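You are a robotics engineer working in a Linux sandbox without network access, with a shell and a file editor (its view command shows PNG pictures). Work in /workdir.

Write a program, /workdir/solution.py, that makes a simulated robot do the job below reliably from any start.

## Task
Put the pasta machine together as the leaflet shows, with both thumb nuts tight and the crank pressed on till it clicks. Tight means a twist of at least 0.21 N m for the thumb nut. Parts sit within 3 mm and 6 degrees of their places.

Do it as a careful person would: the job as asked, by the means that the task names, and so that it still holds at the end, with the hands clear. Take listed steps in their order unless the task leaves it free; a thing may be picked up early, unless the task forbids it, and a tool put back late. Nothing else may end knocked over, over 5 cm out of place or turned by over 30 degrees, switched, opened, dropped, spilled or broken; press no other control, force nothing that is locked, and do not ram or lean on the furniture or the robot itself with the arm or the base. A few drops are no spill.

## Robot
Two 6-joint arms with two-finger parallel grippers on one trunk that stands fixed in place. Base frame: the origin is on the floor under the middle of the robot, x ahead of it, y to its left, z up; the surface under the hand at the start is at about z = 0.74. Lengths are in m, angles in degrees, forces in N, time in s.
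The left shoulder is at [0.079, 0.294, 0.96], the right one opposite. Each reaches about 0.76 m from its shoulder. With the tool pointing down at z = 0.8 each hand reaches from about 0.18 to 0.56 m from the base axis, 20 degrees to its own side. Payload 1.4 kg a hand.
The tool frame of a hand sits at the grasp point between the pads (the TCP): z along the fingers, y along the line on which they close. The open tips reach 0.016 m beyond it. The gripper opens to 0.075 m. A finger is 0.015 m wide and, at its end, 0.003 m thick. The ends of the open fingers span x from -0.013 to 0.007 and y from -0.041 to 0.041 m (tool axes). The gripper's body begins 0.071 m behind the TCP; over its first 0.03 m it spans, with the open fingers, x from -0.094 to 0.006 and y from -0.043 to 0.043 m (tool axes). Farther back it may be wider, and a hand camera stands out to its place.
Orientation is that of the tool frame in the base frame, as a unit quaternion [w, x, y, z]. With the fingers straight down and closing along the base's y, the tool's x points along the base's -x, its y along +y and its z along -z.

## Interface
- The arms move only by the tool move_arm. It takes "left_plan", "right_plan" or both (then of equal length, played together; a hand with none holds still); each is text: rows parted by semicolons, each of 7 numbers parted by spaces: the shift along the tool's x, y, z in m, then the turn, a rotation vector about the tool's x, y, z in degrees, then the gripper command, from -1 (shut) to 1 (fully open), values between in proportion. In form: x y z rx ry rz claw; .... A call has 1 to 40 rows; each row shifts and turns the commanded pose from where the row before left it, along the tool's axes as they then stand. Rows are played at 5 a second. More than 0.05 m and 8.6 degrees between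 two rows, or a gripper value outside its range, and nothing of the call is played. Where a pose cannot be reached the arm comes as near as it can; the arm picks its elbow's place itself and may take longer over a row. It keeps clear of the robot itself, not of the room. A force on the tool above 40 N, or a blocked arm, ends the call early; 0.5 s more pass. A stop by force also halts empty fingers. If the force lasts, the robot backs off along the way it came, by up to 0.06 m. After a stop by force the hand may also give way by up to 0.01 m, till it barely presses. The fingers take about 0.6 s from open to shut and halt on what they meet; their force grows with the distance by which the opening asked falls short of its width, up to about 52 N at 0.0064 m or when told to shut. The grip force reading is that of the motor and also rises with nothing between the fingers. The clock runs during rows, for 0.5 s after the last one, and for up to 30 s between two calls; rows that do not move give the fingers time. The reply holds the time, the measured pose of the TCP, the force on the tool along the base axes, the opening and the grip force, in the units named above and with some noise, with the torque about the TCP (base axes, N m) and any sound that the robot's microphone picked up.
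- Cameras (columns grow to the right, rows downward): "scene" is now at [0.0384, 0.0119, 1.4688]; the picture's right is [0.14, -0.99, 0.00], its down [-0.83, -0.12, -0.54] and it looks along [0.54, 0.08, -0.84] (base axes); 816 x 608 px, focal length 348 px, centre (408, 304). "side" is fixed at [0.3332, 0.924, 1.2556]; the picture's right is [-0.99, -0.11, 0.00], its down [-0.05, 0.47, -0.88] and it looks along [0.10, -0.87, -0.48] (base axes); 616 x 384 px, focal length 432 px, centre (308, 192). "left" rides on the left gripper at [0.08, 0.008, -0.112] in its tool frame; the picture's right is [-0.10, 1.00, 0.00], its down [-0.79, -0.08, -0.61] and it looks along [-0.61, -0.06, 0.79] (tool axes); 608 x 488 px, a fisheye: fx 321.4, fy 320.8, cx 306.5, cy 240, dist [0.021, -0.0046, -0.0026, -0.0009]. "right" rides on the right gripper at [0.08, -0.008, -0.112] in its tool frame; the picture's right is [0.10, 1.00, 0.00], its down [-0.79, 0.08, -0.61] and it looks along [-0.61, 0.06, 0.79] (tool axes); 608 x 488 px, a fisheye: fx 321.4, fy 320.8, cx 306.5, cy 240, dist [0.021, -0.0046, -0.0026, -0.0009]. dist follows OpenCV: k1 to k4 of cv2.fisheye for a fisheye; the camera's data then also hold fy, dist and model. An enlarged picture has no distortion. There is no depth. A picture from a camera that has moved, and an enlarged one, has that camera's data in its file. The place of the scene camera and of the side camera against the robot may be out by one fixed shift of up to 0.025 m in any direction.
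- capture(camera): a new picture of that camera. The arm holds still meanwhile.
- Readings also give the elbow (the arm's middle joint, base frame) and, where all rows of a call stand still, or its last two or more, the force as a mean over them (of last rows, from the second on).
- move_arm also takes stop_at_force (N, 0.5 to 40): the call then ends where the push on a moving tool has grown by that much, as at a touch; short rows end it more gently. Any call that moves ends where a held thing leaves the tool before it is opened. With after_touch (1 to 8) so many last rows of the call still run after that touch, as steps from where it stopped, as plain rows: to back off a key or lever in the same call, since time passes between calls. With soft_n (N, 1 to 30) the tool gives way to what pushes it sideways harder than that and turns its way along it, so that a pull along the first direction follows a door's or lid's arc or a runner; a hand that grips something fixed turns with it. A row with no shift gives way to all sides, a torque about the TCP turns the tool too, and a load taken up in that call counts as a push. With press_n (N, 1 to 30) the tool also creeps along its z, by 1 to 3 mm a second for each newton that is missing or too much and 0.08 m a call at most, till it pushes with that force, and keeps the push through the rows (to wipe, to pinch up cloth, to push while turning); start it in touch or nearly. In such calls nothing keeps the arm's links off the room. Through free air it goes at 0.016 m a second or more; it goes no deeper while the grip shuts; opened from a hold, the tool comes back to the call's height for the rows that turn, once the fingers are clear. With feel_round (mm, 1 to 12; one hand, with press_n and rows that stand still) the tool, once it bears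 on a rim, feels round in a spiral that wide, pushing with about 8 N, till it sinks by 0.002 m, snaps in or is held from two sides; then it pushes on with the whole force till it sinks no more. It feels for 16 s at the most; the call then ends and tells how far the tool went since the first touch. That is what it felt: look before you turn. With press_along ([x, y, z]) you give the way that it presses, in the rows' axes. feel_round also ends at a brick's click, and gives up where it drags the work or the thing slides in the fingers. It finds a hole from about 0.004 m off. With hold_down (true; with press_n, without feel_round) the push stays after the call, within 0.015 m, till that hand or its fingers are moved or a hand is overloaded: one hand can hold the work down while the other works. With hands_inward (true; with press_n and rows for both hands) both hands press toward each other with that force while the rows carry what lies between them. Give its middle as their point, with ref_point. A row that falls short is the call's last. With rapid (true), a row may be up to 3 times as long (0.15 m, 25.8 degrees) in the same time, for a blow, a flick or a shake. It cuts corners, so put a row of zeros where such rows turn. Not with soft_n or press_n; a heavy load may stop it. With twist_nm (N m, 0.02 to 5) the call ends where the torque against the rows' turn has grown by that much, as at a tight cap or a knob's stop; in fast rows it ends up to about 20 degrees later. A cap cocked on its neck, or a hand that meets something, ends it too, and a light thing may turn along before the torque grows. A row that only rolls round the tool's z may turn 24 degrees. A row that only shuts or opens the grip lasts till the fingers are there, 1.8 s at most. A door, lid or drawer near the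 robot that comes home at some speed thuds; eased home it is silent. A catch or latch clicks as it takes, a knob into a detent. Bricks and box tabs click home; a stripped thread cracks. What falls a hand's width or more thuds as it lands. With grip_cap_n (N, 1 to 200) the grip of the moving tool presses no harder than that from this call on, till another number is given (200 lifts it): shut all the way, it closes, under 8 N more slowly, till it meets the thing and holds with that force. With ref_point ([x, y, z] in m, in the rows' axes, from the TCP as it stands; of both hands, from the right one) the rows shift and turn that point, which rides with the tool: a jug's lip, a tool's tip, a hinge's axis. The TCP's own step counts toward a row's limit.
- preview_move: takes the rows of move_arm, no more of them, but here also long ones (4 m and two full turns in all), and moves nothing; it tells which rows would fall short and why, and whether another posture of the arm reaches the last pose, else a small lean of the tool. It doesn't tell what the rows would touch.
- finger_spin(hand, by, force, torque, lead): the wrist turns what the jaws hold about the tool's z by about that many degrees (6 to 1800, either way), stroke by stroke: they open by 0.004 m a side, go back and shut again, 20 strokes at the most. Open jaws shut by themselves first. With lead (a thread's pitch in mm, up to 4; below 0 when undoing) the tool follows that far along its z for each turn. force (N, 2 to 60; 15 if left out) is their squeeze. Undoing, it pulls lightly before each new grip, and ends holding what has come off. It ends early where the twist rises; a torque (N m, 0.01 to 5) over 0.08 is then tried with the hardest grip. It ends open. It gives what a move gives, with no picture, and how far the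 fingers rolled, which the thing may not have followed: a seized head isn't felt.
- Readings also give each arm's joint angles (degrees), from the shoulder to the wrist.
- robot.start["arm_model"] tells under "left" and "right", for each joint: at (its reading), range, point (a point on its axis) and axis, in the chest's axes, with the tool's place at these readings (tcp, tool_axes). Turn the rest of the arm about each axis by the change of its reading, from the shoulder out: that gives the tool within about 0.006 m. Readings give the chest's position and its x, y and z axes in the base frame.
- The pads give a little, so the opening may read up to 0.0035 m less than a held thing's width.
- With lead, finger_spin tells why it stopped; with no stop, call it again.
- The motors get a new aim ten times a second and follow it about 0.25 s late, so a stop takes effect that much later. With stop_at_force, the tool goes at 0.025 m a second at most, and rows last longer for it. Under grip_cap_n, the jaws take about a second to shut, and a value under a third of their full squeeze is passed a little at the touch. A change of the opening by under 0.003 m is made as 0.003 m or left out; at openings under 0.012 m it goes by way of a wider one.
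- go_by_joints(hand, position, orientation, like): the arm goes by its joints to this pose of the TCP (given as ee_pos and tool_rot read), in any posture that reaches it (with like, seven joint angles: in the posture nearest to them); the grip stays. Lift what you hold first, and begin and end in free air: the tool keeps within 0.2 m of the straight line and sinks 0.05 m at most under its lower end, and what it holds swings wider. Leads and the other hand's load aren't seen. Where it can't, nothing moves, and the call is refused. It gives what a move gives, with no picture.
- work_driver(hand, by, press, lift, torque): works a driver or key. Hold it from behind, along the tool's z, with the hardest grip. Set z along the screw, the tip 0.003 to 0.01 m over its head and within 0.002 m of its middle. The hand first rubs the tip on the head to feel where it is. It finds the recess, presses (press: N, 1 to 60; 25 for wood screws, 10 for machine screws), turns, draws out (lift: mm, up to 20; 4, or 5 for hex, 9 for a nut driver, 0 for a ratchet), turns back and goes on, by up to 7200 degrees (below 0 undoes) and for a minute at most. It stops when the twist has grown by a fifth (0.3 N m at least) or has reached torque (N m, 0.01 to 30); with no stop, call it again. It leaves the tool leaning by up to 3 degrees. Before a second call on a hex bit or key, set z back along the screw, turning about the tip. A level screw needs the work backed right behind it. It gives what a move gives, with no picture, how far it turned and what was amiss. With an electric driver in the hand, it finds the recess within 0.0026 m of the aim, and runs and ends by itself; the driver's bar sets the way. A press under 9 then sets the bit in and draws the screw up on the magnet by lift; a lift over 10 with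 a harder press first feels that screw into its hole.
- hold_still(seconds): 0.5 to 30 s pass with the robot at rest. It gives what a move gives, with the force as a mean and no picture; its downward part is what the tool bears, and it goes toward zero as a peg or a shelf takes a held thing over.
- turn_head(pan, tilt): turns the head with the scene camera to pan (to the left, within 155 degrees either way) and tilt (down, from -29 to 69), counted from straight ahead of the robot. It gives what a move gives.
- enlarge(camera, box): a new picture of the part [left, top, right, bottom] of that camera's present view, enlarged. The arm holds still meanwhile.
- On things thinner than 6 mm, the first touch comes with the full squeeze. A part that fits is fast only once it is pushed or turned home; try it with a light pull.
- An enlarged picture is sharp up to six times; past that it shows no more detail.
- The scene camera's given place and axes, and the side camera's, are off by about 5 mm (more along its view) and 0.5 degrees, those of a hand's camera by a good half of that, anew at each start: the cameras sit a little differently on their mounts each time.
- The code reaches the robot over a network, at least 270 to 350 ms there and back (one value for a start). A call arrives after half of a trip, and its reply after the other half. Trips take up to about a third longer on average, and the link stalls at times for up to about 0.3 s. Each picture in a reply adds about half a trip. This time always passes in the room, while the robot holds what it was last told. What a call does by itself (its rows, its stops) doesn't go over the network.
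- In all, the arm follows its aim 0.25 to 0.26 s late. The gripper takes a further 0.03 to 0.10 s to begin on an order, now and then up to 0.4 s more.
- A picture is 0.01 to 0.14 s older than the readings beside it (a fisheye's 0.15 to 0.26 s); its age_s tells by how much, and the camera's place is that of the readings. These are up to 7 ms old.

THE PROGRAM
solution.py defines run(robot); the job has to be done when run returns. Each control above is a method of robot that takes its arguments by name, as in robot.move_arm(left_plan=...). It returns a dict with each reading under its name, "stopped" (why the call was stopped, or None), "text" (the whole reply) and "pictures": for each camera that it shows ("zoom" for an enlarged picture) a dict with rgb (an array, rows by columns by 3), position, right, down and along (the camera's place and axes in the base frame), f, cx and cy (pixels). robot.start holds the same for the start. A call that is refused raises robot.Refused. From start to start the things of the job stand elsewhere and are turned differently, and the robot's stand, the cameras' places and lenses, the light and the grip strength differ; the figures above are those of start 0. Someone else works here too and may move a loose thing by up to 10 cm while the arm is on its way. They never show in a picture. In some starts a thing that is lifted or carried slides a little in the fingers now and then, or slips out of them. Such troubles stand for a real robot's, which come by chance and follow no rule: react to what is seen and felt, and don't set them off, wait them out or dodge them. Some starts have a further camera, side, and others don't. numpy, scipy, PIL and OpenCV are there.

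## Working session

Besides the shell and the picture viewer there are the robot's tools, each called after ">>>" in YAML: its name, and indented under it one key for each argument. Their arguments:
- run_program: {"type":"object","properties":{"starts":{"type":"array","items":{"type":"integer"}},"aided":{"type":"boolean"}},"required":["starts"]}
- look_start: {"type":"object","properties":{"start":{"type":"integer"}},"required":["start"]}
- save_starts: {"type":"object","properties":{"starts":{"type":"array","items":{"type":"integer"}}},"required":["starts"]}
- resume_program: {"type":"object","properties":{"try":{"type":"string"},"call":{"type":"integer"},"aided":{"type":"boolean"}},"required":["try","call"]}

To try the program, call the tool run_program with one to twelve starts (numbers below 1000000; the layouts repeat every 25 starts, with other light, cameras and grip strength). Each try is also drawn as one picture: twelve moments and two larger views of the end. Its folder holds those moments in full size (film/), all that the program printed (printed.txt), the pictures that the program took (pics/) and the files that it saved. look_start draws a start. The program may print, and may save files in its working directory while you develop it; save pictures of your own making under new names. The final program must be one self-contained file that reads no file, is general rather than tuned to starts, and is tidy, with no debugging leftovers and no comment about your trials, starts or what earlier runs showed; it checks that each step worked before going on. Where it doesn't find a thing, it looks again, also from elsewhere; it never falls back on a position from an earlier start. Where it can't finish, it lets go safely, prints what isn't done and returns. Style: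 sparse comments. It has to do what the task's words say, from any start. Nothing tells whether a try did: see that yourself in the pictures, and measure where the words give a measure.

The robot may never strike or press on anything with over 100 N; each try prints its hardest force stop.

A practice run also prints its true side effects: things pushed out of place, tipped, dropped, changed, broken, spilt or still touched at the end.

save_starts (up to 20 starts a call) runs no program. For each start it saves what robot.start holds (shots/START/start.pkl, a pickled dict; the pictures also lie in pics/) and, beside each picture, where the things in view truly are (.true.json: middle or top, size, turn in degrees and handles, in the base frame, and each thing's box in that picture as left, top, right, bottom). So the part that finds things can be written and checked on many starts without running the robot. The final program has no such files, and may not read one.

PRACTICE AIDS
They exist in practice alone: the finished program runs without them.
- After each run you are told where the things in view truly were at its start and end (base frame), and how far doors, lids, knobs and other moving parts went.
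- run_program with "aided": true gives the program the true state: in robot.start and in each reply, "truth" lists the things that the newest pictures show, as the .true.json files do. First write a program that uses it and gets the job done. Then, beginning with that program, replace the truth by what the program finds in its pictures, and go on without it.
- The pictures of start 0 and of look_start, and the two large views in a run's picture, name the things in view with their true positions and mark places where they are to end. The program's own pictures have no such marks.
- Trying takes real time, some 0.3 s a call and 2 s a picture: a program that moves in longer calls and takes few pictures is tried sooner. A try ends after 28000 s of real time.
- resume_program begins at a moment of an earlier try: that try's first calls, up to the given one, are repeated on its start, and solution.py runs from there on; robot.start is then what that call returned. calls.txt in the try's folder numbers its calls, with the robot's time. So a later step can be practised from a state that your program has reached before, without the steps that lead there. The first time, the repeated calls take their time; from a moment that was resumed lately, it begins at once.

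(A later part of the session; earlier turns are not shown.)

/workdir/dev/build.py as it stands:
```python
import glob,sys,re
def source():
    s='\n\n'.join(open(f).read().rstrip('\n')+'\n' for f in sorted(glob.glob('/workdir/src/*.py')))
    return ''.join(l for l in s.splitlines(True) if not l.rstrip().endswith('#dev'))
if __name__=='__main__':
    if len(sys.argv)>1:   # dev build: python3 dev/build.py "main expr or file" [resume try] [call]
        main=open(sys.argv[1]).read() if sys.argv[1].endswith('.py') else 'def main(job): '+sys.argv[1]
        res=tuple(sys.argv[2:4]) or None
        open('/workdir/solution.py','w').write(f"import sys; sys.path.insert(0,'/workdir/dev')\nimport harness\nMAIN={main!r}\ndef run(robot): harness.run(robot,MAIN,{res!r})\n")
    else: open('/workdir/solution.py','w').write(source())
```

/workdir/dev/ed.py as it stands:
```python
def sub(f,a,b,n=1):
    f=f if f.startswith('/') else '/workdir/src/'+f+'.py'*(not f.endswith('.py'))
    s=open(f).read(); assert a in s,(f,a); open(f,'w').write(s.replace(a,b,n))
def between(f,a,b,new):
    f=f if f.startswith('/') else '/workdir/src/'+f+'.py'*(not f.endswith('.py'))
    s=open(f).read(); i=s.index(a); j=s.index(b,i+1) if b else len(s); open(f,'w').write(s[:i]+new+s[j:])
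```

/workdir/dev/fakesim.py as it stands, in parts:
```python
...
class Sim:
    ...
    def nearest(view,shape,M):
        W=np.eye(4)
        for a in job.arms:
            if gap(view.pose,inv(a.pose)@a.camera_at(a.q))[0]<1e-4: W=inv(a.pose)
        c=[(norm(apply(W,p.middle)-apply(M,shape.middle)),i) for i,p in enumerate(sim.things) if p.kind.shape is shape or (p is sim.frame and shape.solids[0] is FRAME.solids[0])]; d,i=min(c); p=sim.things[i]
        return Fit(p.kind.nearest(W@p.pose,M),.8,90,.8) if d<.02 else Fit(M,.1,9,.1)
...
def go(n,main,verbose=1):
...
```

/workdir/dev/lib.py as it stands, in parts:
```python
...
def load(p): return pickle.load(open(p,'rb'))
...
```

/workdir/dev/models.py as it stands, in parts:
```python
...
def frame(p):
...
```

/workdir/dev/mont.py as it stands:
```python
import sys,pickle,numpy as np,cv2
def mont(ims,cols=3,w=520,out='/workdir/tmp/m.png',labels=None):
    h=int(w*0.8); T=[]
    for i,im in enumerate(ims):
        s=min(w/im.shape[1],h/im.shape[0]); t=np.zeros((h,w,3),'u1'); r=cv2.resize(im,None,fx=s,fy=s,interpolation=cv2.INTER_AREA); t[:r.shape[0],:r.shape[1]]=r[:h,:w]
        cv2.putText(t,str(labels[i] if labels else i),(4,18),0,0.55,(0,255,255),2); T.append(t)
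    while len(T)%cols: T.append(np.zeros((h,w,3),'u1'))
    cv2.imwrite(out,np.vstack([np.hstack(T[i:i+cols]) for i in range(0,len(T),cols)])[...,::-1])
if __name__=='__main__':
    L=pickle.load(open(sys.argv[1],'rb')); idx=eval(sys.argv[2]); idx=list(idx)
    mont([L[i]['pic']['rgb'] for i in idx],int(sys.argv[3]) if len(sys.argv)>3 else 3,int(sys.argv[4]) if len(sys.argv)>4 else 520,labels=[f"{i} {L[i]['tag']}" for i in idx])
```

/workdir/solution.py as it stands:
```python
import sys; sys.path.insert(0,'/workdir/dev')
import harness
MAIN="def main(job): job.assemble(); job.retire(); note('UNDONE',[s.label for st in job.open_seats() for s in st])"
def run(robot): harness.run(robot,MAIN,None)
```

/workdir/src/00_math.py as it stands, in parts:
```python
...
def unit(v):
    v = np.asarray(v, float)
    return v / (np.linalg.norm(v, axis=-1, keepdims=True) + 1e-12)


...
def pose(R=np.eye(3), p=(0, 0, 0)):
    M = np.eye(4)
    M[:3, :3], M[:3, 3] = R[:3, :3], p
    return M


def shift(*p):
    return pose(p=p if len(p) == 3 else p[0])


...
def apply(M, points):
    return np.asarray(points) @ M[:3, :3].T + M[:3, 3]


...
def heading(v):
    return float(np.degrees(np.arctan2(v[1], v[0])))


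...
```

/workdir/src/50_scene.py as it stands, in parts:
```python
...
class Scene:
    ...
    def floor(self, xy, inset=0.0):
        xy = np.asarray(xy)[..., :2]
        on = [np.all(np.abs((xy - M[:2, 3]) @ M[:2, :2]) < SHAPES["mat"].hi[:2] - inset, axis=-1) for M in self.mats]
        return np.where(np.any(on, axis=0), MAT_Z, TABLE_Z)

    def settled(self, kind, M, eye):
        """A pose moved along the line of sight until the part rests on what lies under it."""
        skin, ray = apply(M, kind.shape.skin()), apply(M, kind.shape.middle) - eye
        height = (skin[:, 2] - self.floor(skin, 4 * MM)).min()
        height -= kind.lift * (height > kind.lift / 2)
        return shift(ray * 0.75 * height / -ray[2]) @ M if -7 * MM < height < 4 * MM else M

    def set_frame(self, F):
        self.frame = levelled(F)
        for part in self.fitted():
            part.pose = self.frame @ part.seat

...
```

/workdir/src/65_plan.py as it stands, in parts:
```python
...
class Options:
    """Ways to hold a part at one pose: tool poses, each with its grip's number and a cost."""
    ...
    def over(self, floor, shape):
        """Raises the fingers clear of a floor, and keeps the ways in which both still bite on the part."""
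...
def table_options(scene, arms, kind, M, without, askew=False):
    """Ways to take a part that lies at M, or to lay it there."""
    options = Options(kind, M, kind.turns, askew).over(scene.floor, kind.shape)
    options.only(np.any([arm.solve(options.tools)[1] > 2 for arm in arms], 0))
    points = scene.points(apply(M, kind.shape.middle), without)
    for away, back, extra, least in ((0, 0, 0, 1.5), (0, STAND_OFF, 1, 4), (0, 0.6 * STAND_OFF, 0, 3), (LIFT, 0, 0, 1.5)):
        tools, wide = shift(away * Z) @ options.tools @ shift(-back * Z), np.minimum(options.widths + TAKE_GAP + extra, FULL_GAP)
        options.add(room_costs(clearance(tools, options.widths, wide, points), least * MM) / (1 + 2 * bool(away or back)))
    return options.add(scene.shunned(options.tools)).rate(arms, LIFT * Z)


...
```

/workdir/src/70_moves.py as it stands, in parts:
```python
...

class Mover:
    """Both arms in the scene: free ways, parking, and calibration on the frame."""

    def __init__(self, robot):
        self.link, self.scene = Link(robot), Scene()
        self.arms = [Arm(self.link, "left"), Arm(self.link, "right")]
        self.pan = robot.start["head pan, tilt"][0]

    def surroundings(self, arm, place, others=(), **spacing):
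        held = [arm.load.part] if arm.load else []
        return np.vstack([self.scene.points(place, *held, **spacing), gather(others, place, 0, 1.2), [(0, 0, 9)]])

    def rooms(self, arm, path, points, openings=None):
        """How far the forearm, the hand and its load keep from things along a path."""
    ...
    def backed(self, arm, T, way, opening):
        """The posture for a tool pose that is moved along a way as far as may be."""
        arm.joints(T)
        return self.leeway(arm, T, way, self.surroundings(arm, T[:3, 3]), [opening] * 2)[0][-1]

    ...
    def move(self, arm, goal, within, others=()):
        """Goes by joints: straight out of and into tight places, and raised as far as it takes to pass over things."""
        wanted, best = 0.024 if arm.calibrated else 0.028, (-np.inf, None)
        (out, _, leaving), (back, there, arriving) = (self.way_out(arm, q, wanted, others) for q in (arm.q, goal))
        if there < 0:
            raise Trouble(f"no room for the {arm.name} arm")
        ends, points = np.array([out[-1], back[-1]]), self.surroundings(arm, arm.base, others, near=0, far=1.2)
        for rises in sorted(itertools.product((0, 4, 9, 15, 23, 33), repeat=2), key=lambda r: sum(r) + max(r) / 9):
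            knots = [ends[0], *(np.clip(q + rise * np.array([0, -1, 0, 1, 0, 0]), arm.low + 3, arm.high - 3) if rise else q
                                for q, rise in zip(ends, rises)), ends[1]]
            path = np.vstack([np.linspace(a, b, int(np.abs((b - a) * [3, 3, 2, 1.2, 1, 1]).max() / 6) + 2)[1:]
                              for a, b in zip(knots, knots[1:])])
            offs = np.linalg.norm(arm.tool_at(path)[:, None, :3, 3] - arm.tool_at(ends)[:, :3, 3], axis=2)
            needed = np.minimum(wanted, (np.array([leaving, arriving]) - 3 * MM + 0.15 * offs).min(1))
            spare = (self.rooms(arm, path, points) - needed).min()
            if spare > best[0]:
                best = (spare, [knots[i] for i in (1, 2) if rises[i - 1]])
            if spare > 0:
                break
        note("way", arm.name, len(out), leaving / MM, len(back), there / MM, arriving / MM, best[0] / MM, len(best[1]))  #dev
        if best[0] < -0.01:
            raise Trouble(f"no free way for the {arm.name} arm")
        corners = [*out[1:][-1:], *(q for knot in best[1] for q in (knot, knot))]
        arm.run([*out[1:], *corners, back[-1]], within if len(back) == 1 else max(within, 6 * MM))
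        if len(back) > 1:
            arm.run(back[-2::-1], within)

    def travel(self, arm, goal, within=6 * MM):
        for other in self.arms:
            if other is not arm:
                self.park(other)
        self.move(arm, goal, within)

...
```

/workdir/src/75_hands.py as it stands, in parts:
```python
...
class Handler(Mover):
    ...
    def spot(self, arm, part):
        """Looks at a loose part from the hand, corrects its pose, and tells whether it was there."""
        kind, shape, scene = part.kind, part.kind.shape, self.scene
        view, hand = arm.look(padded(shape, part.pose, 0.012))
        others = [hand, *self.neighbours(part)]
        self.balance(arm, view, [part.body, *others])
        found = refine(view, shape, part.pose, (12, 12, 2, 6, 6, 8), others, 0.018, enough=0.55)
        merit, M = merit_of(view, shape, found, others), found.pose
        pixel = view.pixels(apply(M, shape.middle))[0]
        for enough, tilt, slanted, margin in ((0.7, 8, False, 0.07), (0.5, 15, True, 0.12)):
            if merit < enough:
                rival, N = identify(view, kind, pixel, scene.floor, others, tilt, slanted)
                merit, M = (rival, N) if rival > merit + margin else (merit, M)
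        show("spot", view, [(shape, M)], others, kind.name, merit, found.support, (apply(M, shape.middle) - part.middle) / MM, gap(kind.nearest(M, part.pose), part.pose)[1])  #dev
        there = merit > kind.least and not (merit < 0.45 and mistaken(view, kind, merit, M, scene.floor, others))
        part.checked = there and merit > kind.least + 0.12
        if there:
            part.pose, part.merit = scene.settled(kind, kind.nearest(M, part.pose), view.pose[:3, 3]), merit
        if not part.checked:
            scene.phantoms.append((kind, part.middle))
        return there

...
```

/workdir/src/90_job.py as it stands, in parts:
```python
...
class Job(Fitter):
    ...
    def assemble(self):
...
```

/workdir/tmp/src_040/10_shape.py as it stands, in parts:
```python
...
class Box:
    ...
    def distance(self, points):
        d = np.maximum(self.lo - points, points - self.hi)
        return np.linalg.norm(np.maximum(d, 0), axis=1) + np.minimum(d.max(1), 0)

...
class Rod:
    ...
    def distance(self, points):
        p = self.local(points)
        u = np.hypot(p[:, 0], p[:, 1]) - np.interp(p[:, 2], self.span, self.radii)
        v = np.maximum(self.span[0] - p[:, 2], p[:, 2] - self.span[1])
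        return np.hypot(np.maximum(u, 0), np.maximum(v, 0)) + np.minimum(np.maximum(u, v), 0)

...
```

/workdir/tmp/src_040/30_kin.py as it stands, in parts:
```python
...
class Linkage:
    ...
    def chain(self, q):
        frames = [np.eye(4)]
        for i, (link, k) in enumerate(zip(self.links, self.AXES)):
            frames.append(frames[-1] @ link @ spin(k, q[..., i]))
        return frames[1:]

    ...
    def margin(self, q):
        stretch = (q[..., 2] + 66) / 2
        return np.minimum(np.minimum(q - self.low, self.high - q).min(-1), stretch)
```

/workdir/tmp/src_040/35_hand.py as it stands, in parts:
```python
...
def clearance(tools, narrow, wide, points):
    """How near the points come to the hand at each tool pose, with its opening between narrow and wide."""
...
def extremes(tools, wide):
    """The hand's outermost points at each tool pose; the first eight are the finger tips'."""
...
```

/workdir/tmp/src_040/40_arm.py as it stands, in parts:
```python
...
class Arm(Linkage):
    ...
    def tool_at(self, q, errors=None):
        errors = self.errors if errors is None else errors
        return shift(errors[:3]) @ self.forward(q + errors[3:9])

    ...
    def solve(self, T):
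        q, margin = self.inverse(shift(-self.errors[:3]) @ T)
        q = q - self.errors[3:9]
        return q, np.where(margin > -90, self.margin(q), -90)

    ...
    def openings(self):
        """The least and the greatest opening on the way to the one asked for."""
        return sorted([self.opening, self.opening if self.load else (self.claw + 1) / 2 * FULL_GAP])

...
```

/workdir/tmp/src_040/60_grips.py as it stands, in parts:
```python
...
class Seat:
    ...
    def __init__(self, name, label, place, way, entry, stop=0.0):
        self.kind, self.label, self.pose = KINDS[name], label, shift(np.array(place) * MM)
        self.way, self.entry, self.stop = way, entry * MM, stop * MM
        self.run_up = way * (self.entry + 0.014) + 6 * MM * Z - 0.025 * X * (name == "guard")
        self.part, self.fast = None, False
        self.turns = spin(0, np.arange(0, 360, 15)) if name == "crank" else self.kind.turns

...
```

```bash
cd /workdir; cat src/80_fit.py
```

```text
# ---------------------------------------------------------------- putting a part into its seat

def landmarks(arm, machine, F, place, others):
    """Points round a place in the machine, and the nearest of its edges that the hand's camera sees."""
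    lens = arm.lens.placed(arm.camera_at(arm.q))
    points = outline(lens, machine, F, [(hand_shape(arm.opening), arm.pose), *others], step=8).points
    nearest = np.argsort(np.linalg.norm(points - place, axis=1))[:70]
    return apply(F, np.vstack([place + 0.025 * CUBE, points[nearest]]))


class Approach:
    """A held part on its way into a seat, with the frame as this hand's camera places it."""

    def __init__(self, job, arm, seat, option):
        self.job, self.arm, self.seat, self.frame = job, arm, seat, job.scene.frame
        self.tool, self.like, self.load = seat.options.tools[option], seat.options.parts[option], arm.load

    @property
    def place(self):
        return self.seat.kind.nearest(self.like, self.tool @ self.load.pose)

    def aim(self, distance, aside=np.zeros(3), yaw=0):
        """The tool pose that holds the part at a distance from its seat."""
        turned = turn(self.seat.way, yaw, self.like[:3, 3])
        return self.frame @ shift(self.seat.way * distance + aside) @ turned @ self.place @ inv(self.load.pose)

    def offset(self):
        """How far the part is from its seat along the way in, and how far to the side."""
        away = (inv(self.frame) @ self.arm.pose @ self.load.pose)[:3, 3] - self.like[:3, 3]
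        return away @ self.seat.way, away - (away @ self.seat.way) * self.seat.way

    def shortfall(self):
        """How far from its seat the part stays because the fingers, as they hold it, come to rest on the machine."""
        scene, levels = self.job.scene, np.arange(0, self.seat.entry + 0.014, MM)
        tools = scene.frame @ inv(self.frame) @ np.array([self.aim(level) for level in levels])
        points = scene.points(apply(scene.frame, self.like[:3, 3]), self.load.part)
        return (levels + MM)[clearance(tools, self.load.width, self.load.width, points) < 0].max(initial=0)

    def look(self, first=False):
        """Measures anew where the machine stands and how the part sits in the hand."""
        arm, part = self.arm, self.arm.load.part
        machine, others = self.job.scene.machine(self.frame)
        around = landmarks(arm, machine, self.frame, self.seat.back(self.seat.entry)[:3, 3], [part.body, *others])
        view, hand = arm.look(np.vstack([around, padded(part.kind.shape, arm.pose @ arm.load.pose, 5 * MM)]))
        self.job.study_load(arm, view, [(machine, self.frame), *others])
        self.load, doubt = arm.load, 1 + lean_of(arm.pose) / 20
        spread = np.r_[8, 8, doubt, [0.3 * doubt] * 2, 1.5] if first else doubt * np.array([0.5, 0.5, 0.3, 0.1, 0.1, 0.3])
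        reach = 0.015 if first else 3 * MM
        found = refine(view, machine, self.frame, spread, [hand, part.body, *others], reach, 1.2 * MM, 0.3 * first)
        seat = self.seat.pose[:3, 3]  #dev
        show("aim", view, [(machine, found.pose), part.body], [hand, *others], found.support, (apply(found.pose, seat) - apply(self.frame, seat)) / MM, np.degrees(logm(found.pose @ inv(self.frame))))  #dev
        if found.support > 0.25:
            self.frame = found.pose
        elif first:
            raise Trouble("the frame is not where it was")

    def line_up(self):
        job, arm, entry = self.job, self.arm, self.seat.entry
        note("shortfall", self.shortfall() / MM)  #dev
        if self.shortfall() > 0.6 * entry:
            raise Trouble(f"the {self.seat.label} sits badly in the hand")
        job.travel(arm, job.backed(arm, self.aim(entry + 0.014), 0.025 * Z, arm.opening), 3 * MM)
        self.look(True)
        job.scene.set_frame(self.frame)
        arm.go(self.aim(entry + 0.014), 1.5 * MM)
        arm.go(self.aim(entry + 6 * MM), MM, 0.004, 2)
        note("hover", self.offset()[0] / MM, self.offset()[1] / MM, arm.sag)  #dev
        self.look()
        mark(job, "hover", approach=self)  #dev

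    def advance(self, *legs, step=0.004, push=0):
        poses, path = [self.arm.pose, *(self.aim(*leg) for leg in legs)], []
        for start, end in zip(poses, poses[1:]):
            path += list(self.arm.straight(end, step, start))
        force = (-push * self.frame[:3, :3] @ self.seat.way, self.load.pose[:3, 3])
        stopped = self.arm.follow(path, [[force]] * len(path))
        self.job.check_load(self.arm)
        if stopped:
            raise Trouble(f"the {self.arm.name} arm was stopped: {stopped}")
        return self.offset()

    def shove(self, level, aside):
        """Bears on the part a little harder, and rocks it."""
        round_about = [aside + 3 * MM * unit(spiral(i, self.seat.way)) for i in range(1, 5)]
        return self.advance(*((level - 3 * MM, side) for side in (*round_about, aside)), step=0.008, push=3)

    def feed(self, level):
        """Pushes the part in gently; where it is caught, shoves it, or lifts it and tries a little to the side."""
        stroke, misses, lag, home = 8 * MM, 0, np.zeros(3), 1.2 * self.seat.stop + 2.2 * MM + 0.8 * self.shortfall()
        for _ in range(19):
            aside, yaw = 0.62 * MM * spiral(misses, self.seat.way), 0.3 * np.sqrt(misses) * np.sin(1.7 * misses)
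            goal, lifts = max(level - stroke, -5 * MM), [(level + 5 * MM, aside + lag, yaw)] * (stroke < 0.01)
            level, landed = self.advance(*lifts, (goal, aside + lag, yaw))
            note("peck", misses, goal / MM, "->", level / MM, aside / MM, landed / MM, np.degrees(logm(inv(self.frame) @ self.arm.pose @ self.arm.load.pose @ inv(self.place))))  #dev
            caught = level > goal + 3.5 * MM
            if level < home + 2 * MM or (caught and misses % 2):
                before, (level, beside) = level, self.shove(level, landed)
                note("shove", level / MM, beside / MM)  #dev
                if level < before - 4 * MM:
                    caught, lag = False, beside - aside
            if level < home or (caught and misses % 4 == 3):
                near = level < home  #dev
                self.look()
                level = self.offset()[0]
                note("home?" if near else "level", level / MM, self.offset()[1] / MM)  #dev
                if level < home + 0.6 * MM:
                    return
            stroke, misses = 7 * MM if caught else 0.018, misses + caught
            lag = lag + 0.4 * caught * np.clip(aside - landed, -1.5 * MM, 1.5 * MM)
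        raise Trouble(f"the {self.seat.label} does not go in")

    def thread(self):
        """Sets a nut on its stud and turns it a little, until a light pull no longer lifts it."""
        above = self.seat.entry + 4 * MM
        start, end = max(((12, -12), (24, 0), (0, -24), (4, -4)), key=lambda yaws: min(3, *self.arm.solve(
            np.array([self.aim(above, yaw=yaw) for yaw in yaws]))[1]))
        for misses in range(12):
            aside = 0.8 * MM * spiral(misses)
            down = self.advance((above, aside, start), (MM, aside, start), (MM, aside, end), step=0.003)[0]
            up = self.advance((down + 9 * MM, aside, end))[0]
            note("thread", misses, down / MM, up / MM, self.offset()[1] / MM)  #dev
            if up < down + 3.5 * MM and down < self.seat.entry - 2 * MM:
                return
            if misses % 3 == 2:
                self.look()
        raise Trouble(f"the {self.seat.label} does not take")

    def lower(self):
        """Leads the crank's handle down in a light grip; left to swing, the crank would creep off its shaft."""
        arm, scene, inward = self.arm, self.job.scene, -self.frame[:3, 0]
        tool, points = shift(2 * MM * inward) @ arm.pose, scene.points(arm.pose[:3, 3], self.load.part)
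        ways = [lowered(arm, tool, tool @ self.load.pose, tilt, np.linspace(0, 1, 17)[1:], points) for tilt in TILTS]
        tools = max((tools[:np.cumprod(free).sum()] for tools, free in ways), key=len)
        note("lower", [np.cumprod(free).sum() for _, free in ways])  #dev
        if len(tools):
            arm.grip(0, 7)
            stopped = arm.follow(arm.joints(tools), [[(3 * inward, np.zeros(3))]] * len(tools))
            note("lowered", stopped, untwist(inv(tools[-1]) @ arm.pose)[:3] / MM, np.degrees(untwist(inv(tools[-1]) @ arm.pose)[3:]), arm.opening / MM, arm.value("finger_force"))  #dev
            show("lowered", arm.look()[0], [])  #dev

    def insert(self, begun):
        """Feeds the part in, if need be a second time; a part that slips out here may still be in its seat."""
        for last in (False, True):
            if last or not begun:
                self.line_up()
            try:
                if self.seat.kind.name == "nut":
                    return self.thread()
                self.feed(min(self.offset()[0], self.seat.entry + MM))
                return self.lower() if self.seat.kind.name == "crank" else None
            except Trouble:
                if not self.arm.load:
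                    self.job.scene.parts.append(self.load.part)
                    return
                self.advance((self.seat.entry + 0.014, self.offset()[1]))
                if last:
                    raise


class Fitter(Handler):
    def mount(self, arm, seat, option):
        """Puts the held part into its seat, lets go and looks; if it is not home, takes it once more."""
        approach, part, clicks = Approach(self, arm, seat, option), arm.load.part, self.link.clicks
        for again in (False, True):
            approach.insert(again)
            load, arm.load, crank, short = approach.load, None, seat.kind.name == "crank", approach.shortfall()
            arm.follow([arm.q])
            part.seat, seat.part = seat.pose if crank else approach.place, part
            seat.fast = not seat.stop or (crank and self.link.clicks > clicks)
            self.scene.set_frame(approach.frame)
            self.let_go(arm, 0.04 if crank else load.width + FREE_GAP + MM)
            G, M = self.confirm(arm, seat)
            if again or seat.stop or seat.holds(M, part.seat):
                return
            note("AGAIN", seat.label)  #dev
            tool = G @ shift(short * seat.way) @ M @ inv(load.pose)
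            try:
                self.grasp(arm, part, tool, load.width + 2 * MM)
            except Trouble:
                self.confirm(arm, seat)
                return
            part.seat, seat.part, seat.fast = None, None, False
            arm.load = load._replace(pose=self.squared(inv(arm.pose) @ G @ M, load.pose))
            approach.load, approach.frame = arm.load, G

    def confirm(self, arm, seat):
        """Inspects a fitted part, if need be from farther off; a seat that is plainly empty counts as empty again."""
        expected = 0.6 * seat.stop * (not seat.fast)
        absent, present = (0.22, 0.33) if seat.kind.round or seat.stop else (0.36, 0.45)
        for back in (0, 0.04):
            if back:
                self.withdraw(arm, -back * arm.pose[:3, 2])
            G, M, support = self.inspect(arm, seat, expected)
            if support > present:
                return G, M
        if support < absent:
            self.scene.parts.remove(seat.part)
            seat.part, seat.fast = None, False
            raise Trouble(f"the {seat.label} is not in its seat")
        return G, seat.part.seat

    def inspect(self, arm, seat, expected=0.0):
        """The frame's pose and a fitted part's pose in it by the hand's camera, and their support (NaN if hidden)."""
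        part, shape, F = seat.part, seat.kind.shape, self.scene.frame
        machine, others = self.scene.machine(F, part)
        crank = seat.kind.name == "crank"
        places, play = shift(seat.way * expected) @ part.seat @ spin(0, np.arange(0, 360, 30 if crank else 360)), 1 + crank
        around = landmarks(arm, machine, F, seat.pose[:3, 3], [(shape, F @ places[0]), *others])
        view, hand = arm.look(np.vstack([around, *(padded(shape, F @ place, 5 * MM) for place in places)]))
        spread = (3, 3, play ** 2 / 2, 0.2, 0.2, 1)
        G = refine(view, machine, F, spread, [hand, (shape, F @ places[0]), *others], 5 * MM * play, 1.2 * MM).pose
        others, fits = [hand, (machine, G), *self.scene.machine(G, part)[1]], []
        for place in places:
            fits.append(refine(view, shape, G @ place, play * np.r_[1.5, 1.5, 2.5, 3, 3, 3], others, 6 * MM * play, MM, 0.4))
            if fits[-1].support > 0.35:
                break
        found = max(fits, key=lambda found: found.support)
        M = seat.kind.nearest(inv(G) @ found.pose, part.seat)
        show("seated", view, [(shape, found.pose), (machine, G)], [hand, *others[2:]], seat.label, found.support, (M - part.seat)[:3, 3] / MM, np.degrees(logm(M @ inv(part.seat))), in_view(view, shape, G @ places[0], [], others))  #dev
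        return G, M, found.support if in_view(view, shape, G @ places[0], [], others) > 0.2 else np.nan

    def stroke_for(self, seat):
        """The arm, and the tool poses in the frame, for the longest stroke that turns a nut clockwise."""
        scene, best = self.scene, (0, None, None)
        points = scene.points(apply(scene.frame, seat.pose[:3, 3]), seat.part)
        for G, width, _ in grips_at((0, 0, 11.5), Y, 27, np.arange(-45, 46, 7.5), {10: 0}):
            G = shift(max(3.5 * MM - extremes(G[None], width)[0, :8, 2].min(), 0) * Z) @ G
            tools = seat.pose @ spin(2, np.arange(0, -360, -7.5)) @ G
            free = clearance(scene.frame @ tools, width, width + 0.016, points) > 2 * MM
            for arm in self.arms:
                ok = np.tile(free & (arm.solve(scene.frame @ tools)[1] > 4), 2)
                for good, run in itertools.groupby(range(len(ok)), ok.__getitem__):
                    run = np.array(list(run)) % len(tools)
                    worth = good * min(len(run), 27) * (1 - lean_of(G) / 90) / (1 + norm(arm.pose[:3, 3] - seat.part.middle))
                    if worth > best[0] and len(run) > 2:
                        best = (worth, arm, tools[run[max(len(run) - 27, 0) // 2:][:27]])
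        if best[1] is None:
            raise Trouble(f"no hand can turn the {seat.label}")
        return best[1:]

    def tighten(self, seat):
        """Runs a nut down stroke by stroke, until the wrist's give shows about 0.45 N m or the fingers slip."""
        arm, tools = self.stroke_for(seat)
        wide, middle = 0.043, len(tools) // 2
        note("stroke", arm.name, len(tools) * 7.5, lean_of(tools[0]))  #dev
        arm.set_opening(wide)
        self.travel(arm, self.backed(arm, self.scene.frame @ tools[middle], 0.04 * Z, wide), 3 * MM)
        G, M, support = self.inspect(arm, seat, 3 * MM)
        centre = np.clip((M - seat.pose)[:3, 3], -MM, MM) * (X + Y) * (support > 0.35)
        path = arm.joints(G @ shift(centre) @ tools)
        arm.go(arm.tool_at(path[middle]), step=0.012)
        at, turned, strained, torque, peak = middle, 0, 0, 0.0, 0.0
        while turned < 2900 and strained < 150 and peak < 0.45:
            arm.run(path[at::-1], 1.5 * MM, 2)
            arm.grip(0)
            if not 0.022 < arm.opening < 0.030:
                self.let_go(arm, wide)
                raise Trouble(f"the {seat.label} was not gripped")
            at = 0
            while at < len(path) - 1 and strained < 150 and peak < 0.45:
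                steps = path[at + 1:at + (3 if torque > 0.15 else 6)]
                arm.follow(steps)
                at, turned, torque = at + len(steps), turned + 7.5 * len(steps), arm.twist() / -tools[0, 2, 2]
                note("turn", turned, torque, arm.opening / MM, arm.value("ft_torque")[2], (arm.pose - arm.tool_at(path[at]))[:3, 3] / MM)  #dev
                if turned > 900 or torque > 0.3:
                    peak, strained = max(peak, torque), strained + 7.5 * len(steps) * bool(strained or torque > 0.22)
            arm.grip(wide)
        self.let_go(arm, wide)
        _, M, support = self.inspect(arm, seat)
        note("tightened", turned, strained, peak)  #dev
        if peak < 0.3 or (support > 0.35 and (M - seat.pose)[2, 3] > 3.8 * MM):
            raise Trouble(f"the {seat.label} is not tight")
        seat.fast = True

    def poke(self, pokes, arm, others=()):
        """The cost of the arm's best way to push, and its tool pose in the frame."""
        scene, F = self.scene, self.scene.frame
        tools, costs = F @ pokes.tools, pokes.costs(arm, F[None], scene.fixtures)[0]
        around = gather([*scene.fixtures, *(part.body for part in scene.loose()), *others], F[:3, 3], 0, 0.6, scene.cloth)
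        few = np.argsort(costs + scene.shunned(tools))[:min(np.isfinite(costs).sum(), 60)]
        for rank, i in enumerate(few):
            bodies = arm.bodies(arm.solve(tools[i])[0])[1:]
            room = min(shape.distance(apply(inv(M), around)).min() for shape, M in bodies)
            if room > (0.04 if others else 0.012):
                return costs[i] + rank / 20, pokes.tools[i]
        return np.inf, None

    def brace(self, arm, other):
        """Holds the machine down with the shut fingers, if they can get at it beside the other arm."""
        tool = self.poke(BRACES, arm, other.bodies())[1]
        if tool is None:
            return False
        T = self.scene.frame @ tool
        arm.set_opening(0)
        self.move(arm, self.backed(arm, T, 0.03 * Z, 0), 2 * MM, other.bodies())
        arm.touch(T, -Z, 6 * MM)
        q = arm.q
        for share in (0.5, 1):
            stopped = arm.bear(q, share * BRACES.force)
            note("brace", arm.name, share, stopped, (arm.pose - T)[:3, 3] / MM, arm.value("ft_force"))  #dev
        return True

    def poise(self, pokes, seat):
        """Sets the finger tips of the best placed hand on a fitted part; gives the arm, its pose, and the way back."""
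        scene, ways = self.scene, [self.poke(pokes, arm) for arm in self.arms]
        side = int(np.argmin([cost for cost, _ in ways]))
        arm, tool, back = self.arms[side], ways[side][1], -unit(pokes.force)
        if tool is None:
            raise Trouble(f"no hand can push the {seat.label} home")
        scene.failures.append(scene.frame @ tool)
        before = shift((seat.stop + 0.012) * back) @ tool
        arm.set_opening(pokes.opening or FULL_GAP)
        self.travel(arm, self.backed(arm, scene.frame @ before, scene.frame[:3, :3] @ back * 0.028, pokes.opening), 3 * MM)
        G = self.confirm(arm, seat)[0] if seat.stop else self.inspect(arm, seat)[0]
        arm.grip(pokes.opening)
        arm.go(G @ before, 1.5 * MM, 0.012)
        arm.touch(G @ tool, -G[:3, :3] @ back, 2 * MM)
        return arm, G @ tool, G[:3, :3] @ back

    def nudge(self, seat):
        """Pushes a gear back against its plate, in case it has crept along its shaft."""
        pokes = NUDGES[seat.label]
        arm, T, out = self.poise(pokes, seat)
        before = arm.pose  #dev
        arm.bear(arm.q, -norm(pokes.force) * out)
        note("nudged", seat.label, arm.name, lean_of(T), *(((P - T)[:3, 3] @ self.scene.frame[:3, :3]) / MM for P in (before, arm.pose)))  #dev
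        self.ease(arm, out)

    def press(self, seat):
        """Pushes the crank on with the finger tips, ever harder, until it clicks."""
        clicks, braced = self.link.clicks, False
        arm, T, out = self.poise(PRESSES, seat)
        other = self.arms[arm is self.arms[0]]
        try:
            braced = self.brace(other, arm)
            for force in range(6, 44, 3):
                away = (arm.pose - T)[:3, 3]
                if self.link.clicks > clicks or norm(np.cross(away, out)) > 9 * MM or away @ out < -0.018:
                    break
                stopped = arm.bear(arm.joints(shift(away @ out * out) @ T), -force * out)
                note("press", force, stopped, (arm.pose - T)[:3, 3] @ self.scene.frame[:3, :3] / MM, self.link.clicks, arm.value("ft_force") @ self.scene.frame[:3, :3], (arm.command - arm.read))  #dev
                if stopped:
                    break
        finally:
            seat.fast = self.link.clicks > clicks
            self.ease(arm, out)
            if braced:
                self.ease(other, Z)
        arm.grip(FULL_GAP)  #dev
        self.inspect(arm, seat)  #dev
        if not seat.fast:
            raise Trouble("the crank has not clicked")
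```

```bash
cd /workdir; for d in runs/03[89]_* runs/040_*; do grep -a -B9 "slipped out" $d/log.txt | grep -a "spot\|gripped\|held\|left the tool\|slipped" | sed "s/^/$(basename $d | cut -c3,10-) /; s/SETBACK the//; s/(right hand)//; s/; the comm.*//" | cut -c1-110; done | grep -av "^0.*0 [5-7][0-9][0-9] " | head -70
```

```text
828 363 SEE spot block 0.24 0.60 [-3.68 -0.54 0.98] 1.48
828 367 gripped 18.90 19.00 [0.54 -1.56 0.35]
828 369  right arm was stopped: stopped in row 4 : the held thing left the tool
828 369  block has slipped out of the hand
828 495 SEE spot nut 0.58 0.67 [-2.81 -0.46 0.43] 2.36
828 501 gripped 26.20 27.00 [-0.08 0.49 -1.33]
828 504  left arm was stopped: stopped in row 4 (left hand): the held thing left the tool
828 504  nut has slipped out of the hand
940 464 SEE spot keeper 0.65 0.66 [-1.98 0.73 2.83] 0.35
940 468 gripped 26.50 27.00 [0.74 0.29 0.16]
940 470  right arm was stopped: stopped in row 4 : the held thing left the tool
940 470  keeper has slipped out of the hand
940 703 SEE spot nut 0.34 0.45 [-1.19 1.57 -2.43] 4.43
940 707 gripped 26.90 27.00 [-1.00 0.87 -0.60]
940 710 SEE held nut 0.77 [0.13 -0.14 1.35] [-0.14 2.20 0.24] 1.00 1
940 712  left arm was stopped: stopped in row 4 (left hand): the held thing left the tool
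940 712  nut has slipped out of the hand
945 175 SEE spot drive roller 0.33 0.39 [-3.99 -0.62 -0.75] 0.98
945 182 gripped 30.20 30.40 [0.90 0.09 1.66]
945 184  left arm was stopped: stopped in row 4 (left hand): the held thing left the tool
945 184  drive roller has slipped out of the hand
945 379 SEE spot block 0.76 0.78 [-2.75 0.28 0.47] 0.93
945 383 gripped 21.10 22.00 [0.20 -0.77 0.81]
945 385  right arm was stopped: stopped in row 4 : the held thing left the tool
945 385  block has slipped out of the hand
945 524 SEE spot block 0.59 0.77 [-1.09 0.76 -0.50] 4.24
945 529 gripped 18.70 19.00 [-0.03 -0.10 -0.42]
945 531 SEE held block 0.09226 [-1.55 -0.24 -1.08] [0.11 -2.36 -0.71] 1.00 1
945 533  right arm was stopped: stopped in row 1 : the held thing left the tool
945 533  block has slipped out of the hand
947 826 SEE spot crank 0.40 0.46 [-7.05 -5.96 -1.67] 1.29
947 829 gripped 20.60 21.40 [0.82 0.05 0.84]
947 831 SEE held crank 0.28 [-1.81 1.01 2.77] [-2.14 4.45 0.21] 1.00 1
947 833  right arm was stopped: stopped in row 4 : the held thing left the tool
947 833  crank has slipped out of the hand
050 424 SEE spot block 0.74 0.74 [-0.83 0.28 -1.47] 1.66
050 427 gripped 18.50 19.00 [-0.35 0.32 -0.92]
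050 429 SEE held block 0.72 [-0.79 0.48 1.97] [0.43 0.46 0.18] 1.00 1
050 431  right arm was stopped: stopped in row 4 : the held thing left the tool
050 431  block has slipped out of the hand
073 192 SEE spot smooth roller 0.27 0.35 [-2.72 -0.43 -1.65] 0.55
073 197 gripped 30.30 30.40 [-0.17 0.73 -0.50]
073 199  left arm was stopped: stopped in row 4 (left hand): the held thing left the tool
073 199  smooth roller has slipped out of the hand
```

```bash
cd /workdir/dev; sleep 200; cat ../tmp/fakeall.txt | uniq -c; pgrep -f fakesim | wc -l
```

```text
      1 0 calls 585 simtime 798 cpu 38 fitted 19
      1 1 calls 570 simtime 799 cpu 38 fitted 19
      1 2 calls 577 simtime 801 cpu 37 fitted 19
      3 Setback: no free way for the left arm.
      1 5 calls 684 simtime 979 cpu 61 fitted 19
      1 6 calls 600 simtime 881 cpu 39 fitted 19
      1 8 calls 561 simtime 770 cpu 35 fitted 19
      1 9 calls 563 simtime 776 cpu 34 fitted 19
      1 10 calls 563 simtime 764 cpu 35 fitted 19
      1 11 calls 587 simtime 812 cpu 35 fitted 19
      1 12 calls 571 simtime 823 cpu 34 fitted 19
      1 Setback: no room for the right arm.
      1 14 calls 569 simtime 819 cpu 35 fitted 19
      1 15 calls 567 simtime 780 cpu 36 fitted 19
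      1 17 calls 578 simtime 795 cpu 38 fitted 19
      1 Setback: no free way for the left arm.
      1 20 calls 598 simtime 868 cpu 38 fitted 19
3
```

```bash
cd /workdir/dev; for n in 5 14 20; do echo == $n; grep -a -B3 -A1 SETBACK ../tmp/fake$n.txt | cut -c1-120; done
```

```text
== 5
547 lifted 12.60 [0.05 -0.05 0.07 -0.02 0.01 -0.01] [0.00 -0.30 -1.60]
548 shortfall 0
548 way left 1 28.07 1 6.28 6.28 -12.46 2
548 SETBACK no free way for the left arm
548 way left 1 28.07 1 32.04 32.04 4.07 0
--
562 lifted 12.60 [0.05 -0.05 0.08 -0.02 0.01 -0.01] [0.00 -0.30 -1.60]
563 shortfall 0
563 way left 1 32.04 1 6.28 6.28 -12.46 2
563 SETBACK no free way for the left arm
563 way left 1 32.04 1 32.04 32.04 8.04 0
--
577 lifted 12.60 [0.05 -0.05 0.08 -0.02 0.01 -0.01] [0.00 -0.30 -1.60]
578 shortfall 0
578 way left 1 32.04 1 6.28 6.28 -12.46 2
578 SETBACK no free way for the left arm
578 way left 1 32.04 1 32.04 32.04 8.04 0
== 14
533 home? 9.54 [0.00 0.00 -0.01]
533 lower (13 16 11 16 10 15)
535 lowered None [-0.04 0.01 -0.02] [0.00 -0.00 0.00] 20.40 [0.00]
540 SETBACK no room for the right arm
540 way right 1 29.00 1 42.07 42.07 5.00 0
== 20
421 lifted 26.20 [0.03 -0.00 -0.02 -0.03 0.02 0.03] [0.40 0.50 -0.40]
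422 shortfall 0
422 way left 1 29.00 1 30.00 30.00 -12.51 1
422 SETBACK no free way for the left arm
422 way left 1 29.00 1 29.00 29.00 5.00 0
```

```bash
cd /workdir/dev; cat > /tmp/e.py <<'E'
from ed import *
between('50_scene','    def settled(self, kind, M, eye):','    def set_frame','''    def gap_under(self, kind, M):
        """How far a part seems to lie above what it rests on, if the arm's own error can account for that."""
        skin = apply(M, kind.shape.skin())
        height = (skin[:, 2] - self.floor(skin, 4 * MM)).min()
        height -= kind.lift * (height > kind.lift / 2)
        return height * (-8 * MM < height < 5 * MM)

''')
sub('75_hands','''            part.pose, part.merit = scene.settled(kind, kind.nearest(M, part.pose), view.pose[:3, 3]), merit
''','''            ray = apply(M, shape.middle) - view.pose[:3, 3]
            part.pose, part.merit = shift(ray * scene.gap_under(kind, M) / -4 / ray[2]) @ kind.nearest(M, part.pose), merit
''')
sub('65_plan','''    options = Options(kind, M, kind.turns, askew).over(scene.floor, kind.shape)
''','''    under = scene.gap_under(kind, M)
    options = Options(kind, M, kind.turns, askew).over(lambda points: scene.floor(points) + under, kind.shape)
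''')
sub('70_moves','''

class Mover:''','''

def detours():
    """Changes to the joint angles at both ends of a way: first plain rises, then random swerves."""
    rise, random = np.array([0, -1, 0, 1, 0, 0]), np.random.default_rng(0)
    for heights in sorted(itertools.product((0, 4, 9, 15, 23, 33), repeat=2), key=lambda r: sum(r) + max(r) / 9):
        yield np.outer(heights, rise)
    for size in np.linspace(5, 30, 120):
        yield size * (random.random((2, 1)) * rise + 0.5 * random.normal(size=(2, 6)))


class Mover:''')
between('70_moves','        for rises in sorted(','            path = np.vstack([np.linspace(a, b','''        for number, changes in enumerate(detours()):
            swerves = [np.clip(q + change, arm.low + 3, arm.high - 3) for q, change in zip(ends, changes) if change.any()]
            knots = [ends[0], *swerves, ends[1]]
''')
sub('70_moves','''            if spare > best[0]:
                best = (spare, [knots[i] for i in (1, 2) if rises[i - 1]])
            if spare > 0:
                break
''','''            best = max(best, (spare, swerves), key=lambda entry: entry[0])
            if best[0] > (0 if number < 35 else -3 * MM):
                break
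''')
E
sleep 45; cat ../tmp/fakeall.txt | uniq -c | tail -4; ../py /tmp/e.py; grep -n "settled" ../src/*.py;  time python3 fakesim.py "[5,20]" "job.assemble(); job.retire()" | uniq -c; grep -a " way " ../tmp/fake5.txt ../tmp/fake20.txt | awk '$(NF-1)<0'
```

```text
      1 20 calls 598 simtime 868 cpu 38 fitted 19
      1 21 calls 579 simtime 809 cpu 38 fitted 19
      1 22 calls 555 simtime 777 cpu 34 fitted 19
      1 24 calls 565 simtime 761 cpu 31 fitted 19
      1 20 calls 582 simtime 848 cpu 36 fitted 19
      1 REACH 548 [-58.4168  51.8744 -67.9094  43.6011   0.0879 -18.1541]
      1 Setback: the left arm was stopped: out of reach.
      1 REACH 565 [-57.7175  54.1822 -67.8232  44.6258   1.6349 -18.022 ]
      1 Setback: the left arm was stopped: out of reach.
      1 REACH 582 [-57.7172  54.162  -67.7838  44.6069   1.6362 -18.0209]
      1 Setback: the left arm was stopped: out of reach.
      1 5 calls 690 simtime 996 cpu 65 fitted 19
../tmp/fake5.txt:548 way left 1 28.07 1 6.28 6.28 -0.34 2
../tmp/fake5.txt:565 way left 1 32.04 1 6.28 6.28 -0.33 2
../tmp/fake5.txt:582 way left 1 32.04 1 6.28 6.28 -0.33 2
real	1m11.441s
user	1m48.889s
sys	0m1.921s
```

```bash
cd /workdir; cat src/30_kin.py; cat > /tmp/a.py <<'E'
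from lib import *
job=load('/workdir/tmp/fake5.pkl'); a=job.arms[0]; print(a.low,a.high)
E
./py /tmp/a.py; sed -n '/^54[0-8] /p' tmp/fake5.txt | cut -c1-150
```

```text
# ---------------------------------------------------------------- arm geometry

def spin(k, angles):
    """Rotations about axis k, one for each angle (degrees), as poses."""
    c, s = np.cos(np.radians(angles)), np.sin(np.radians(angles))
    i, j = (k + 1) % 3, (k + 2) % 3
    M = np.zeros(np.shape(angles) + (4, 4))
    M[..., k, k] = M[..., 3, 3] = 1
    M[..., i, i], M[..., j, j], M[..., j, i], M[..., i, j] = c, c, s, -s
    return M


class Linkage:
    """Six joints in degrees: swing, shoulder, elbow, wrist pitch, wrist yaw and roll."""

    SHOULDER, UPPER, FORE, WRIST, TCP = 0.02, 0.264, (0.245, 0.06), 0.074, (0.044, 0, 0.1663)
    AXES = (2, 1, 1, 1, 2, 0)
    LISTED = [0, 1, 3, 4, 5, 6]
    STIFFNESS = np.radians([80, 80, 80, 10, 10, 10])

    def __init__(self, start, name):
        model, side = start["arm_model"][name], 1 if name == "right" else -1
        self.base = np.r_[model["point"][0][:2], model["point"][1][2]] + np.round(start["chest position"], 3)
        self.signs, self.zeros = np.array([side, 1, 1, 1, -side, side]), np.array([0, 0, 90, 0, 90, 0])
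        self.low, self.high = np.sort([self.from_listed(ends) for ends in np.array(model["range"]).T], axis=0)
        self.links = [shift(self.base), shift(self.SHOULDER, 0, 0), shift(0, 0, self.UPPER),
                      shift(self.FORE[0], 0, self.FORE[1]), shift(self.WRIST, 0, 0), np.eye(4)]
        self.tool = turn(Y, 90) @ shift(self.TCP)

    def from_listed(self, angles):
        return (np.asarray(angles)[self.LISTED] - self.zeros) * self.signs

    def chain(self, q):
        frames = [np.eye(4)]
        for i, (link, k) in enumerate(zip(self.links, self.AXES)):
            frames.append(frames[-1] @ link @ spin(k, q[..., i]))
        return frames[1:]

    def forward(self, q):
        return self.chain(q)[-1] @ self.tool

    def deflection(self, q, force, point):
        """How far the joints' commands must lead for the hand to exert a force at a point (tool axes)."""
        frames = self.chain(q)
        place = (frames[-1] @ self.tool @ np.r_[point, 1])[..., :3]
        torques = [(M[..., :3, k] * np.cross(place - M[..., :3, 3], force)).sum(-1) for M, k in zip(frames, self.AXES)]
        return np.stack(torques, -1) / self.STIFFNESS

    def inverse(self, T):
        """Joint angles for tool poses, and how many degrees they keep from the joints' ends."""
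        wrist = T[..., :3, 3] - T[..., :3, :3] @ self.TCP - self.base
        swung = np.degrees(np.arctan2(wrist[..., 1], wrist[..., 0]))
        R = spin(2, -swung)[..., :3, :3] @ T[..., :3, :3]
        y, z = R[..., 1], R[..., 2]
        pitch = np.arctan2(-z[..., 2], z[..., 0])
        out = np.hypot(wrist[..., 0], wrist[..., 1]) - self.SHOULDER - self.WRIST * np.cos(pitch)
        up = wrist[..., 2] + self.WRIST * np.sin(pitch)
        span, fore = np.hypot(out, up), np.hypot(*self.FORE)
        cosine = (self.UPPER ** 2 + span ** 2 - fore ** 2) / (2 * self.UPPER * span)
        shoulder = np.arctan2(out, up) - np.arccos(np.clip(cosine, -1, 1))
        slope = (np.arctan2(self.UPPER * np.cos(shoulder) - up, out - self.UPPER * np.sin(shoulder))
                 + np.arctan2(self.FORE[1], self.FORE[0]))
        top = np.stack([np.sin(pitch), 0 * pitch, np.cos(pitch)], -1)
        roll = np.arctan2((y * top).sum(-1), (y * np.cross(top, z)).sum(-1))
        angles = [shoulder, slope - shoulder, pitch - slope, np.arcsin(np.clip(z[..., 1], -1, 1)), roll]
        q = wrap(np.stack([swung, *np.degrees(angles)], -1))
        return q, np.where(cosine < 1, self.margin(q), -90)

    def margin(self, q):
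        stretch = (q[..., 2] + 66) / 2
        return np.minimum(np.minimum(q - self.low, self.high - q).min(-1), stretch)
[-173.  -88.  -88.  -88.  -88. -118.] [148. 118.  85.  88.  88. 118.]
540 plan guard [0.43 -0.22 0.82] 10.14 (0 2) False
540 way right 5 25.54 1 42.07 42.07 0.13 0
541 way left 1 42.07 1 29.65 29.65 5.00 0
545 at grip [-0.05 0.02 0.02] [0.06 -0.05 0.08 -0.02 0.01 -0.01]
546 gripped 12.60 13.40 [-0.05 0.02 0.02]
547 lifted 12.60 [0.06 -0.06 0.10 -0.03 0.01 -0.01] [0.00 -0.30 -1.60]
548 shortfall 0
548 way left 1 28.07 1 6.28 6.28 -0.34 2
```

```bash
cd /workdir/dev; cat > /tmp/e.py <<'E'
from ed import *
sub('70_moves','''            knots = [ends[0], *swerves, ends[1]]
''','''            knots = np.array([ends[0], *swerves, ends[1]])
            if arm.margin(knots).min() < min(1, *arm.margin(ends)):
                continue
''')
E
../py /tmp/e.py; time python3 fakesim.py "[5,13]" "job.assemble(); job.retire()" | uniq -c; grep -a " way " ../tmp/fake5.txt ../tmp/fake13.txt | awk '$(NF-1)<0'; cd ..; python3 dev/build.py "job.assemble(); job.retire(); note('UNDONE',[s.label for st in job.open_seats() for s in st])"
```

```text
      1 Setback: no room for the right arm.
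      1 13 calls 581 simtime 806 cpu 35 fitted 19
      3 Setback: no free way for the left arm.
      1 5 calls 684 simtime 973 cpu 69 fitted 19
../tmp/fake5.txt:548 way left 1 28.07 1 6.28 6.28 -12.01 2
../tmp/fake5.txt:563 way left 1 32.04 1 6.28 6.28 -10.44 2
../tmp/fake5.txt:578 way left 1 32.04 1 6.28 6.28 -10.47 2
real	1m15.838s
user	1m53.001s
sys	0m0.921s
```

```bash
cd /workdir/dev; cat > /tmp/b.py <<'E'
import fakesim
main='''
mv=Mover.move
def move(s,arm,goal,within,others=()):
    try: mv(s,arm,goal,within,others)
    except Trouble:
        r=s.link.robot; s.link.robot=None; pickle.dump((s,arm,goal),open('/workdir/tmp/stuck%d.pkl'%N,'wb')); raise SystemExit
Mover.move=move
job.assemble()
'''
import sys; n=int(sys.argv[1]); fakesim.go(n,f'N={n}\n'+main)
E
(../py /tmp/b.py 5 & ../py /tmp/b.py 13; wait); cat > /tmp/a.py <<'E'
from lib import *
for n in (5,13):
    job,arm,goal=load(f'/workdir/tmp/stuck{n}.pkl'); sc=job.scene; T=arm.tool_at(goal); F=sc.frame
    print(n,arm.name,goal.round(0),arm.margin(goal),'tool in frame',(inv(F)@T)[:3].round(2).tolist(),'frame',F[:2,3],heading(F[:3,0]),'now',arm.pose[:3,3].round(2),arm.openings())
    pts=job.surroundings(arm,T[:3,3],far=.45)
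    print(' hand',clearance(T[None],*arm.openings(),pts),'low',extremes(T[None],.075)[...,2].min()-MAT_Z,[cKDTree(pts).query((arm.chain(goal)[i]@np.r_[c,1])[:3])[0]-r for i,c,r in BULGES])
    if arm.load:
        d=arm.load.part.kind.shape.distance(apply(inv(T@arm.load.pose),pts)); print(' load',d.min(),apply(inv(F),pts[d.argmin()]))
        for way in unit([Z,-T[:3,2],-F[:3,0],-F[:3,0]+.2*Z,-F[:3,0]+Z]):
            path,m=arm.solve(np.array([shift(way*t)@T for t in np.arange(0,.08,.01)])); print(way.round(2),m.round(0),(job.rooms(arm,path,pts)/MM).round(0))
E
../py /tmp/a.py
```

```text
5 left [ -9.  42. -30.  85. -45.  99.] 3.3007123802264005 tool in frame [[-0.71, -0.0, 0.71, -0.09], [-0.0, 1.0, 0.0, -0.02], [-0.71, 0.0, -0.71, 0.2]] frame [0.4648 0.0545] -105.90178706547772 now [ 0.44 -0.22  0.92] [0.01260000000021709, 0.01260000000021709]
 hand [0.0224] low 0.1775652106867922 [0.2732798987991201, 0.2468279963616444, 0.2352579830494866, 0.20550156700528033, 0.1571157773142678]
 load 0.006276941930440482 [-0.0647 -0.0713  0.142 ]
[0. 0. 1.] [  3.   1.  -2.  -4.  -7. -10. -14. -18.] [6. 6. 6. 6. 6. 6. 6. 6.]
[0.19 0.68 0.71] [  3.   0.  -3.  -6.  -9. -13. -17. -23.] [ 6.  7. 12. 18. 25. 30. 30. 30.]
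[ 0.27  0.96 -0.  ] [  3.   1.  -0.  -2.  -4.  -6.  -9. -11.] [ 6.  9. 17. 26. 30. 30. 30. 30.]
[0.27 0.94 0.2 ] [  3.   1.  -1.  -4.  -6.  -9. -11. -14.] [ 6.  9. 17. 26. 30. 30. 30. 30.]
[0.19 0.68 0.71] [  3.   0.  -3.  -6.  -9. -13. -17. -23.] [ 6.  7. 12. 18. 25. 30. 30. 30.]
13 right [-20.  35.  39.  60. -13.  77.] 27.832983457232785 tool in frame [[-0.94, -0.24, 0.24, 0.36], [-0.34, 0.67, -0.67, -0.01], [0.0, -0.71, -0.71, 0.05]] frame [ 0.3164 -0.0085] -111.69545191693248 now [ 0.29 -0.27  1.02] [0.0, 0.075]
 hand [-0.0057] low -0.0004164907942624252 [0.21083465036632468, 0.1674807867121069, 0.11685471588700791, 0.09593318954013633, 0.07391493609457664]
```

```bash
cd /workdir/dev; cat > /tmp/e.py <<'E'
from ed import *
sub('60_grips','''        self.run_up = way * (self.entry + 0.014) + 6 * MM * Z - 0.025 * X * (name == "guard")
''','''        self.side_step = -0.025 * X * (name == "guard")
        self.run_up = way * (self.entry + 0.014) + 6 * MM * Z + self.side_step
''')
sub('80_fit','''        job.travel(arm, job.backed(arm, self.aim(entry + 0.014), 0.025 * Z, arm.opening), 3 * MM)
''','''        back = self.frame[:3, :3] @ self.seat.side_step + 0.025 * Z
        job.travel(arm, job.backed(arm, self.aim(entry + 0.014), back, arm.opening), 3 * MM)
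''')
E
../py /tmp/e.py; time python3 fakesim.py "[5,7]" "job.assemble(); job.retire()" | uniq -c; grep -a " way " ../tmp/fake5.txt ../tmp/fake7.txt | awk '$(NF-1)<0'; cd ..; python3 dev/build.py "job.assemble(); job.retire(); note('UNDONE',[s.label for st in job.open_seats() for s in st])"
```

```text
      1 7 calls 580 simtime 788 cpu 41 fitted 19
      1 5 calls 613 simtime 852 cpu 44 fitted 19
real	0m50.788s
user	1m34.083s
sys	0m0.888s
```

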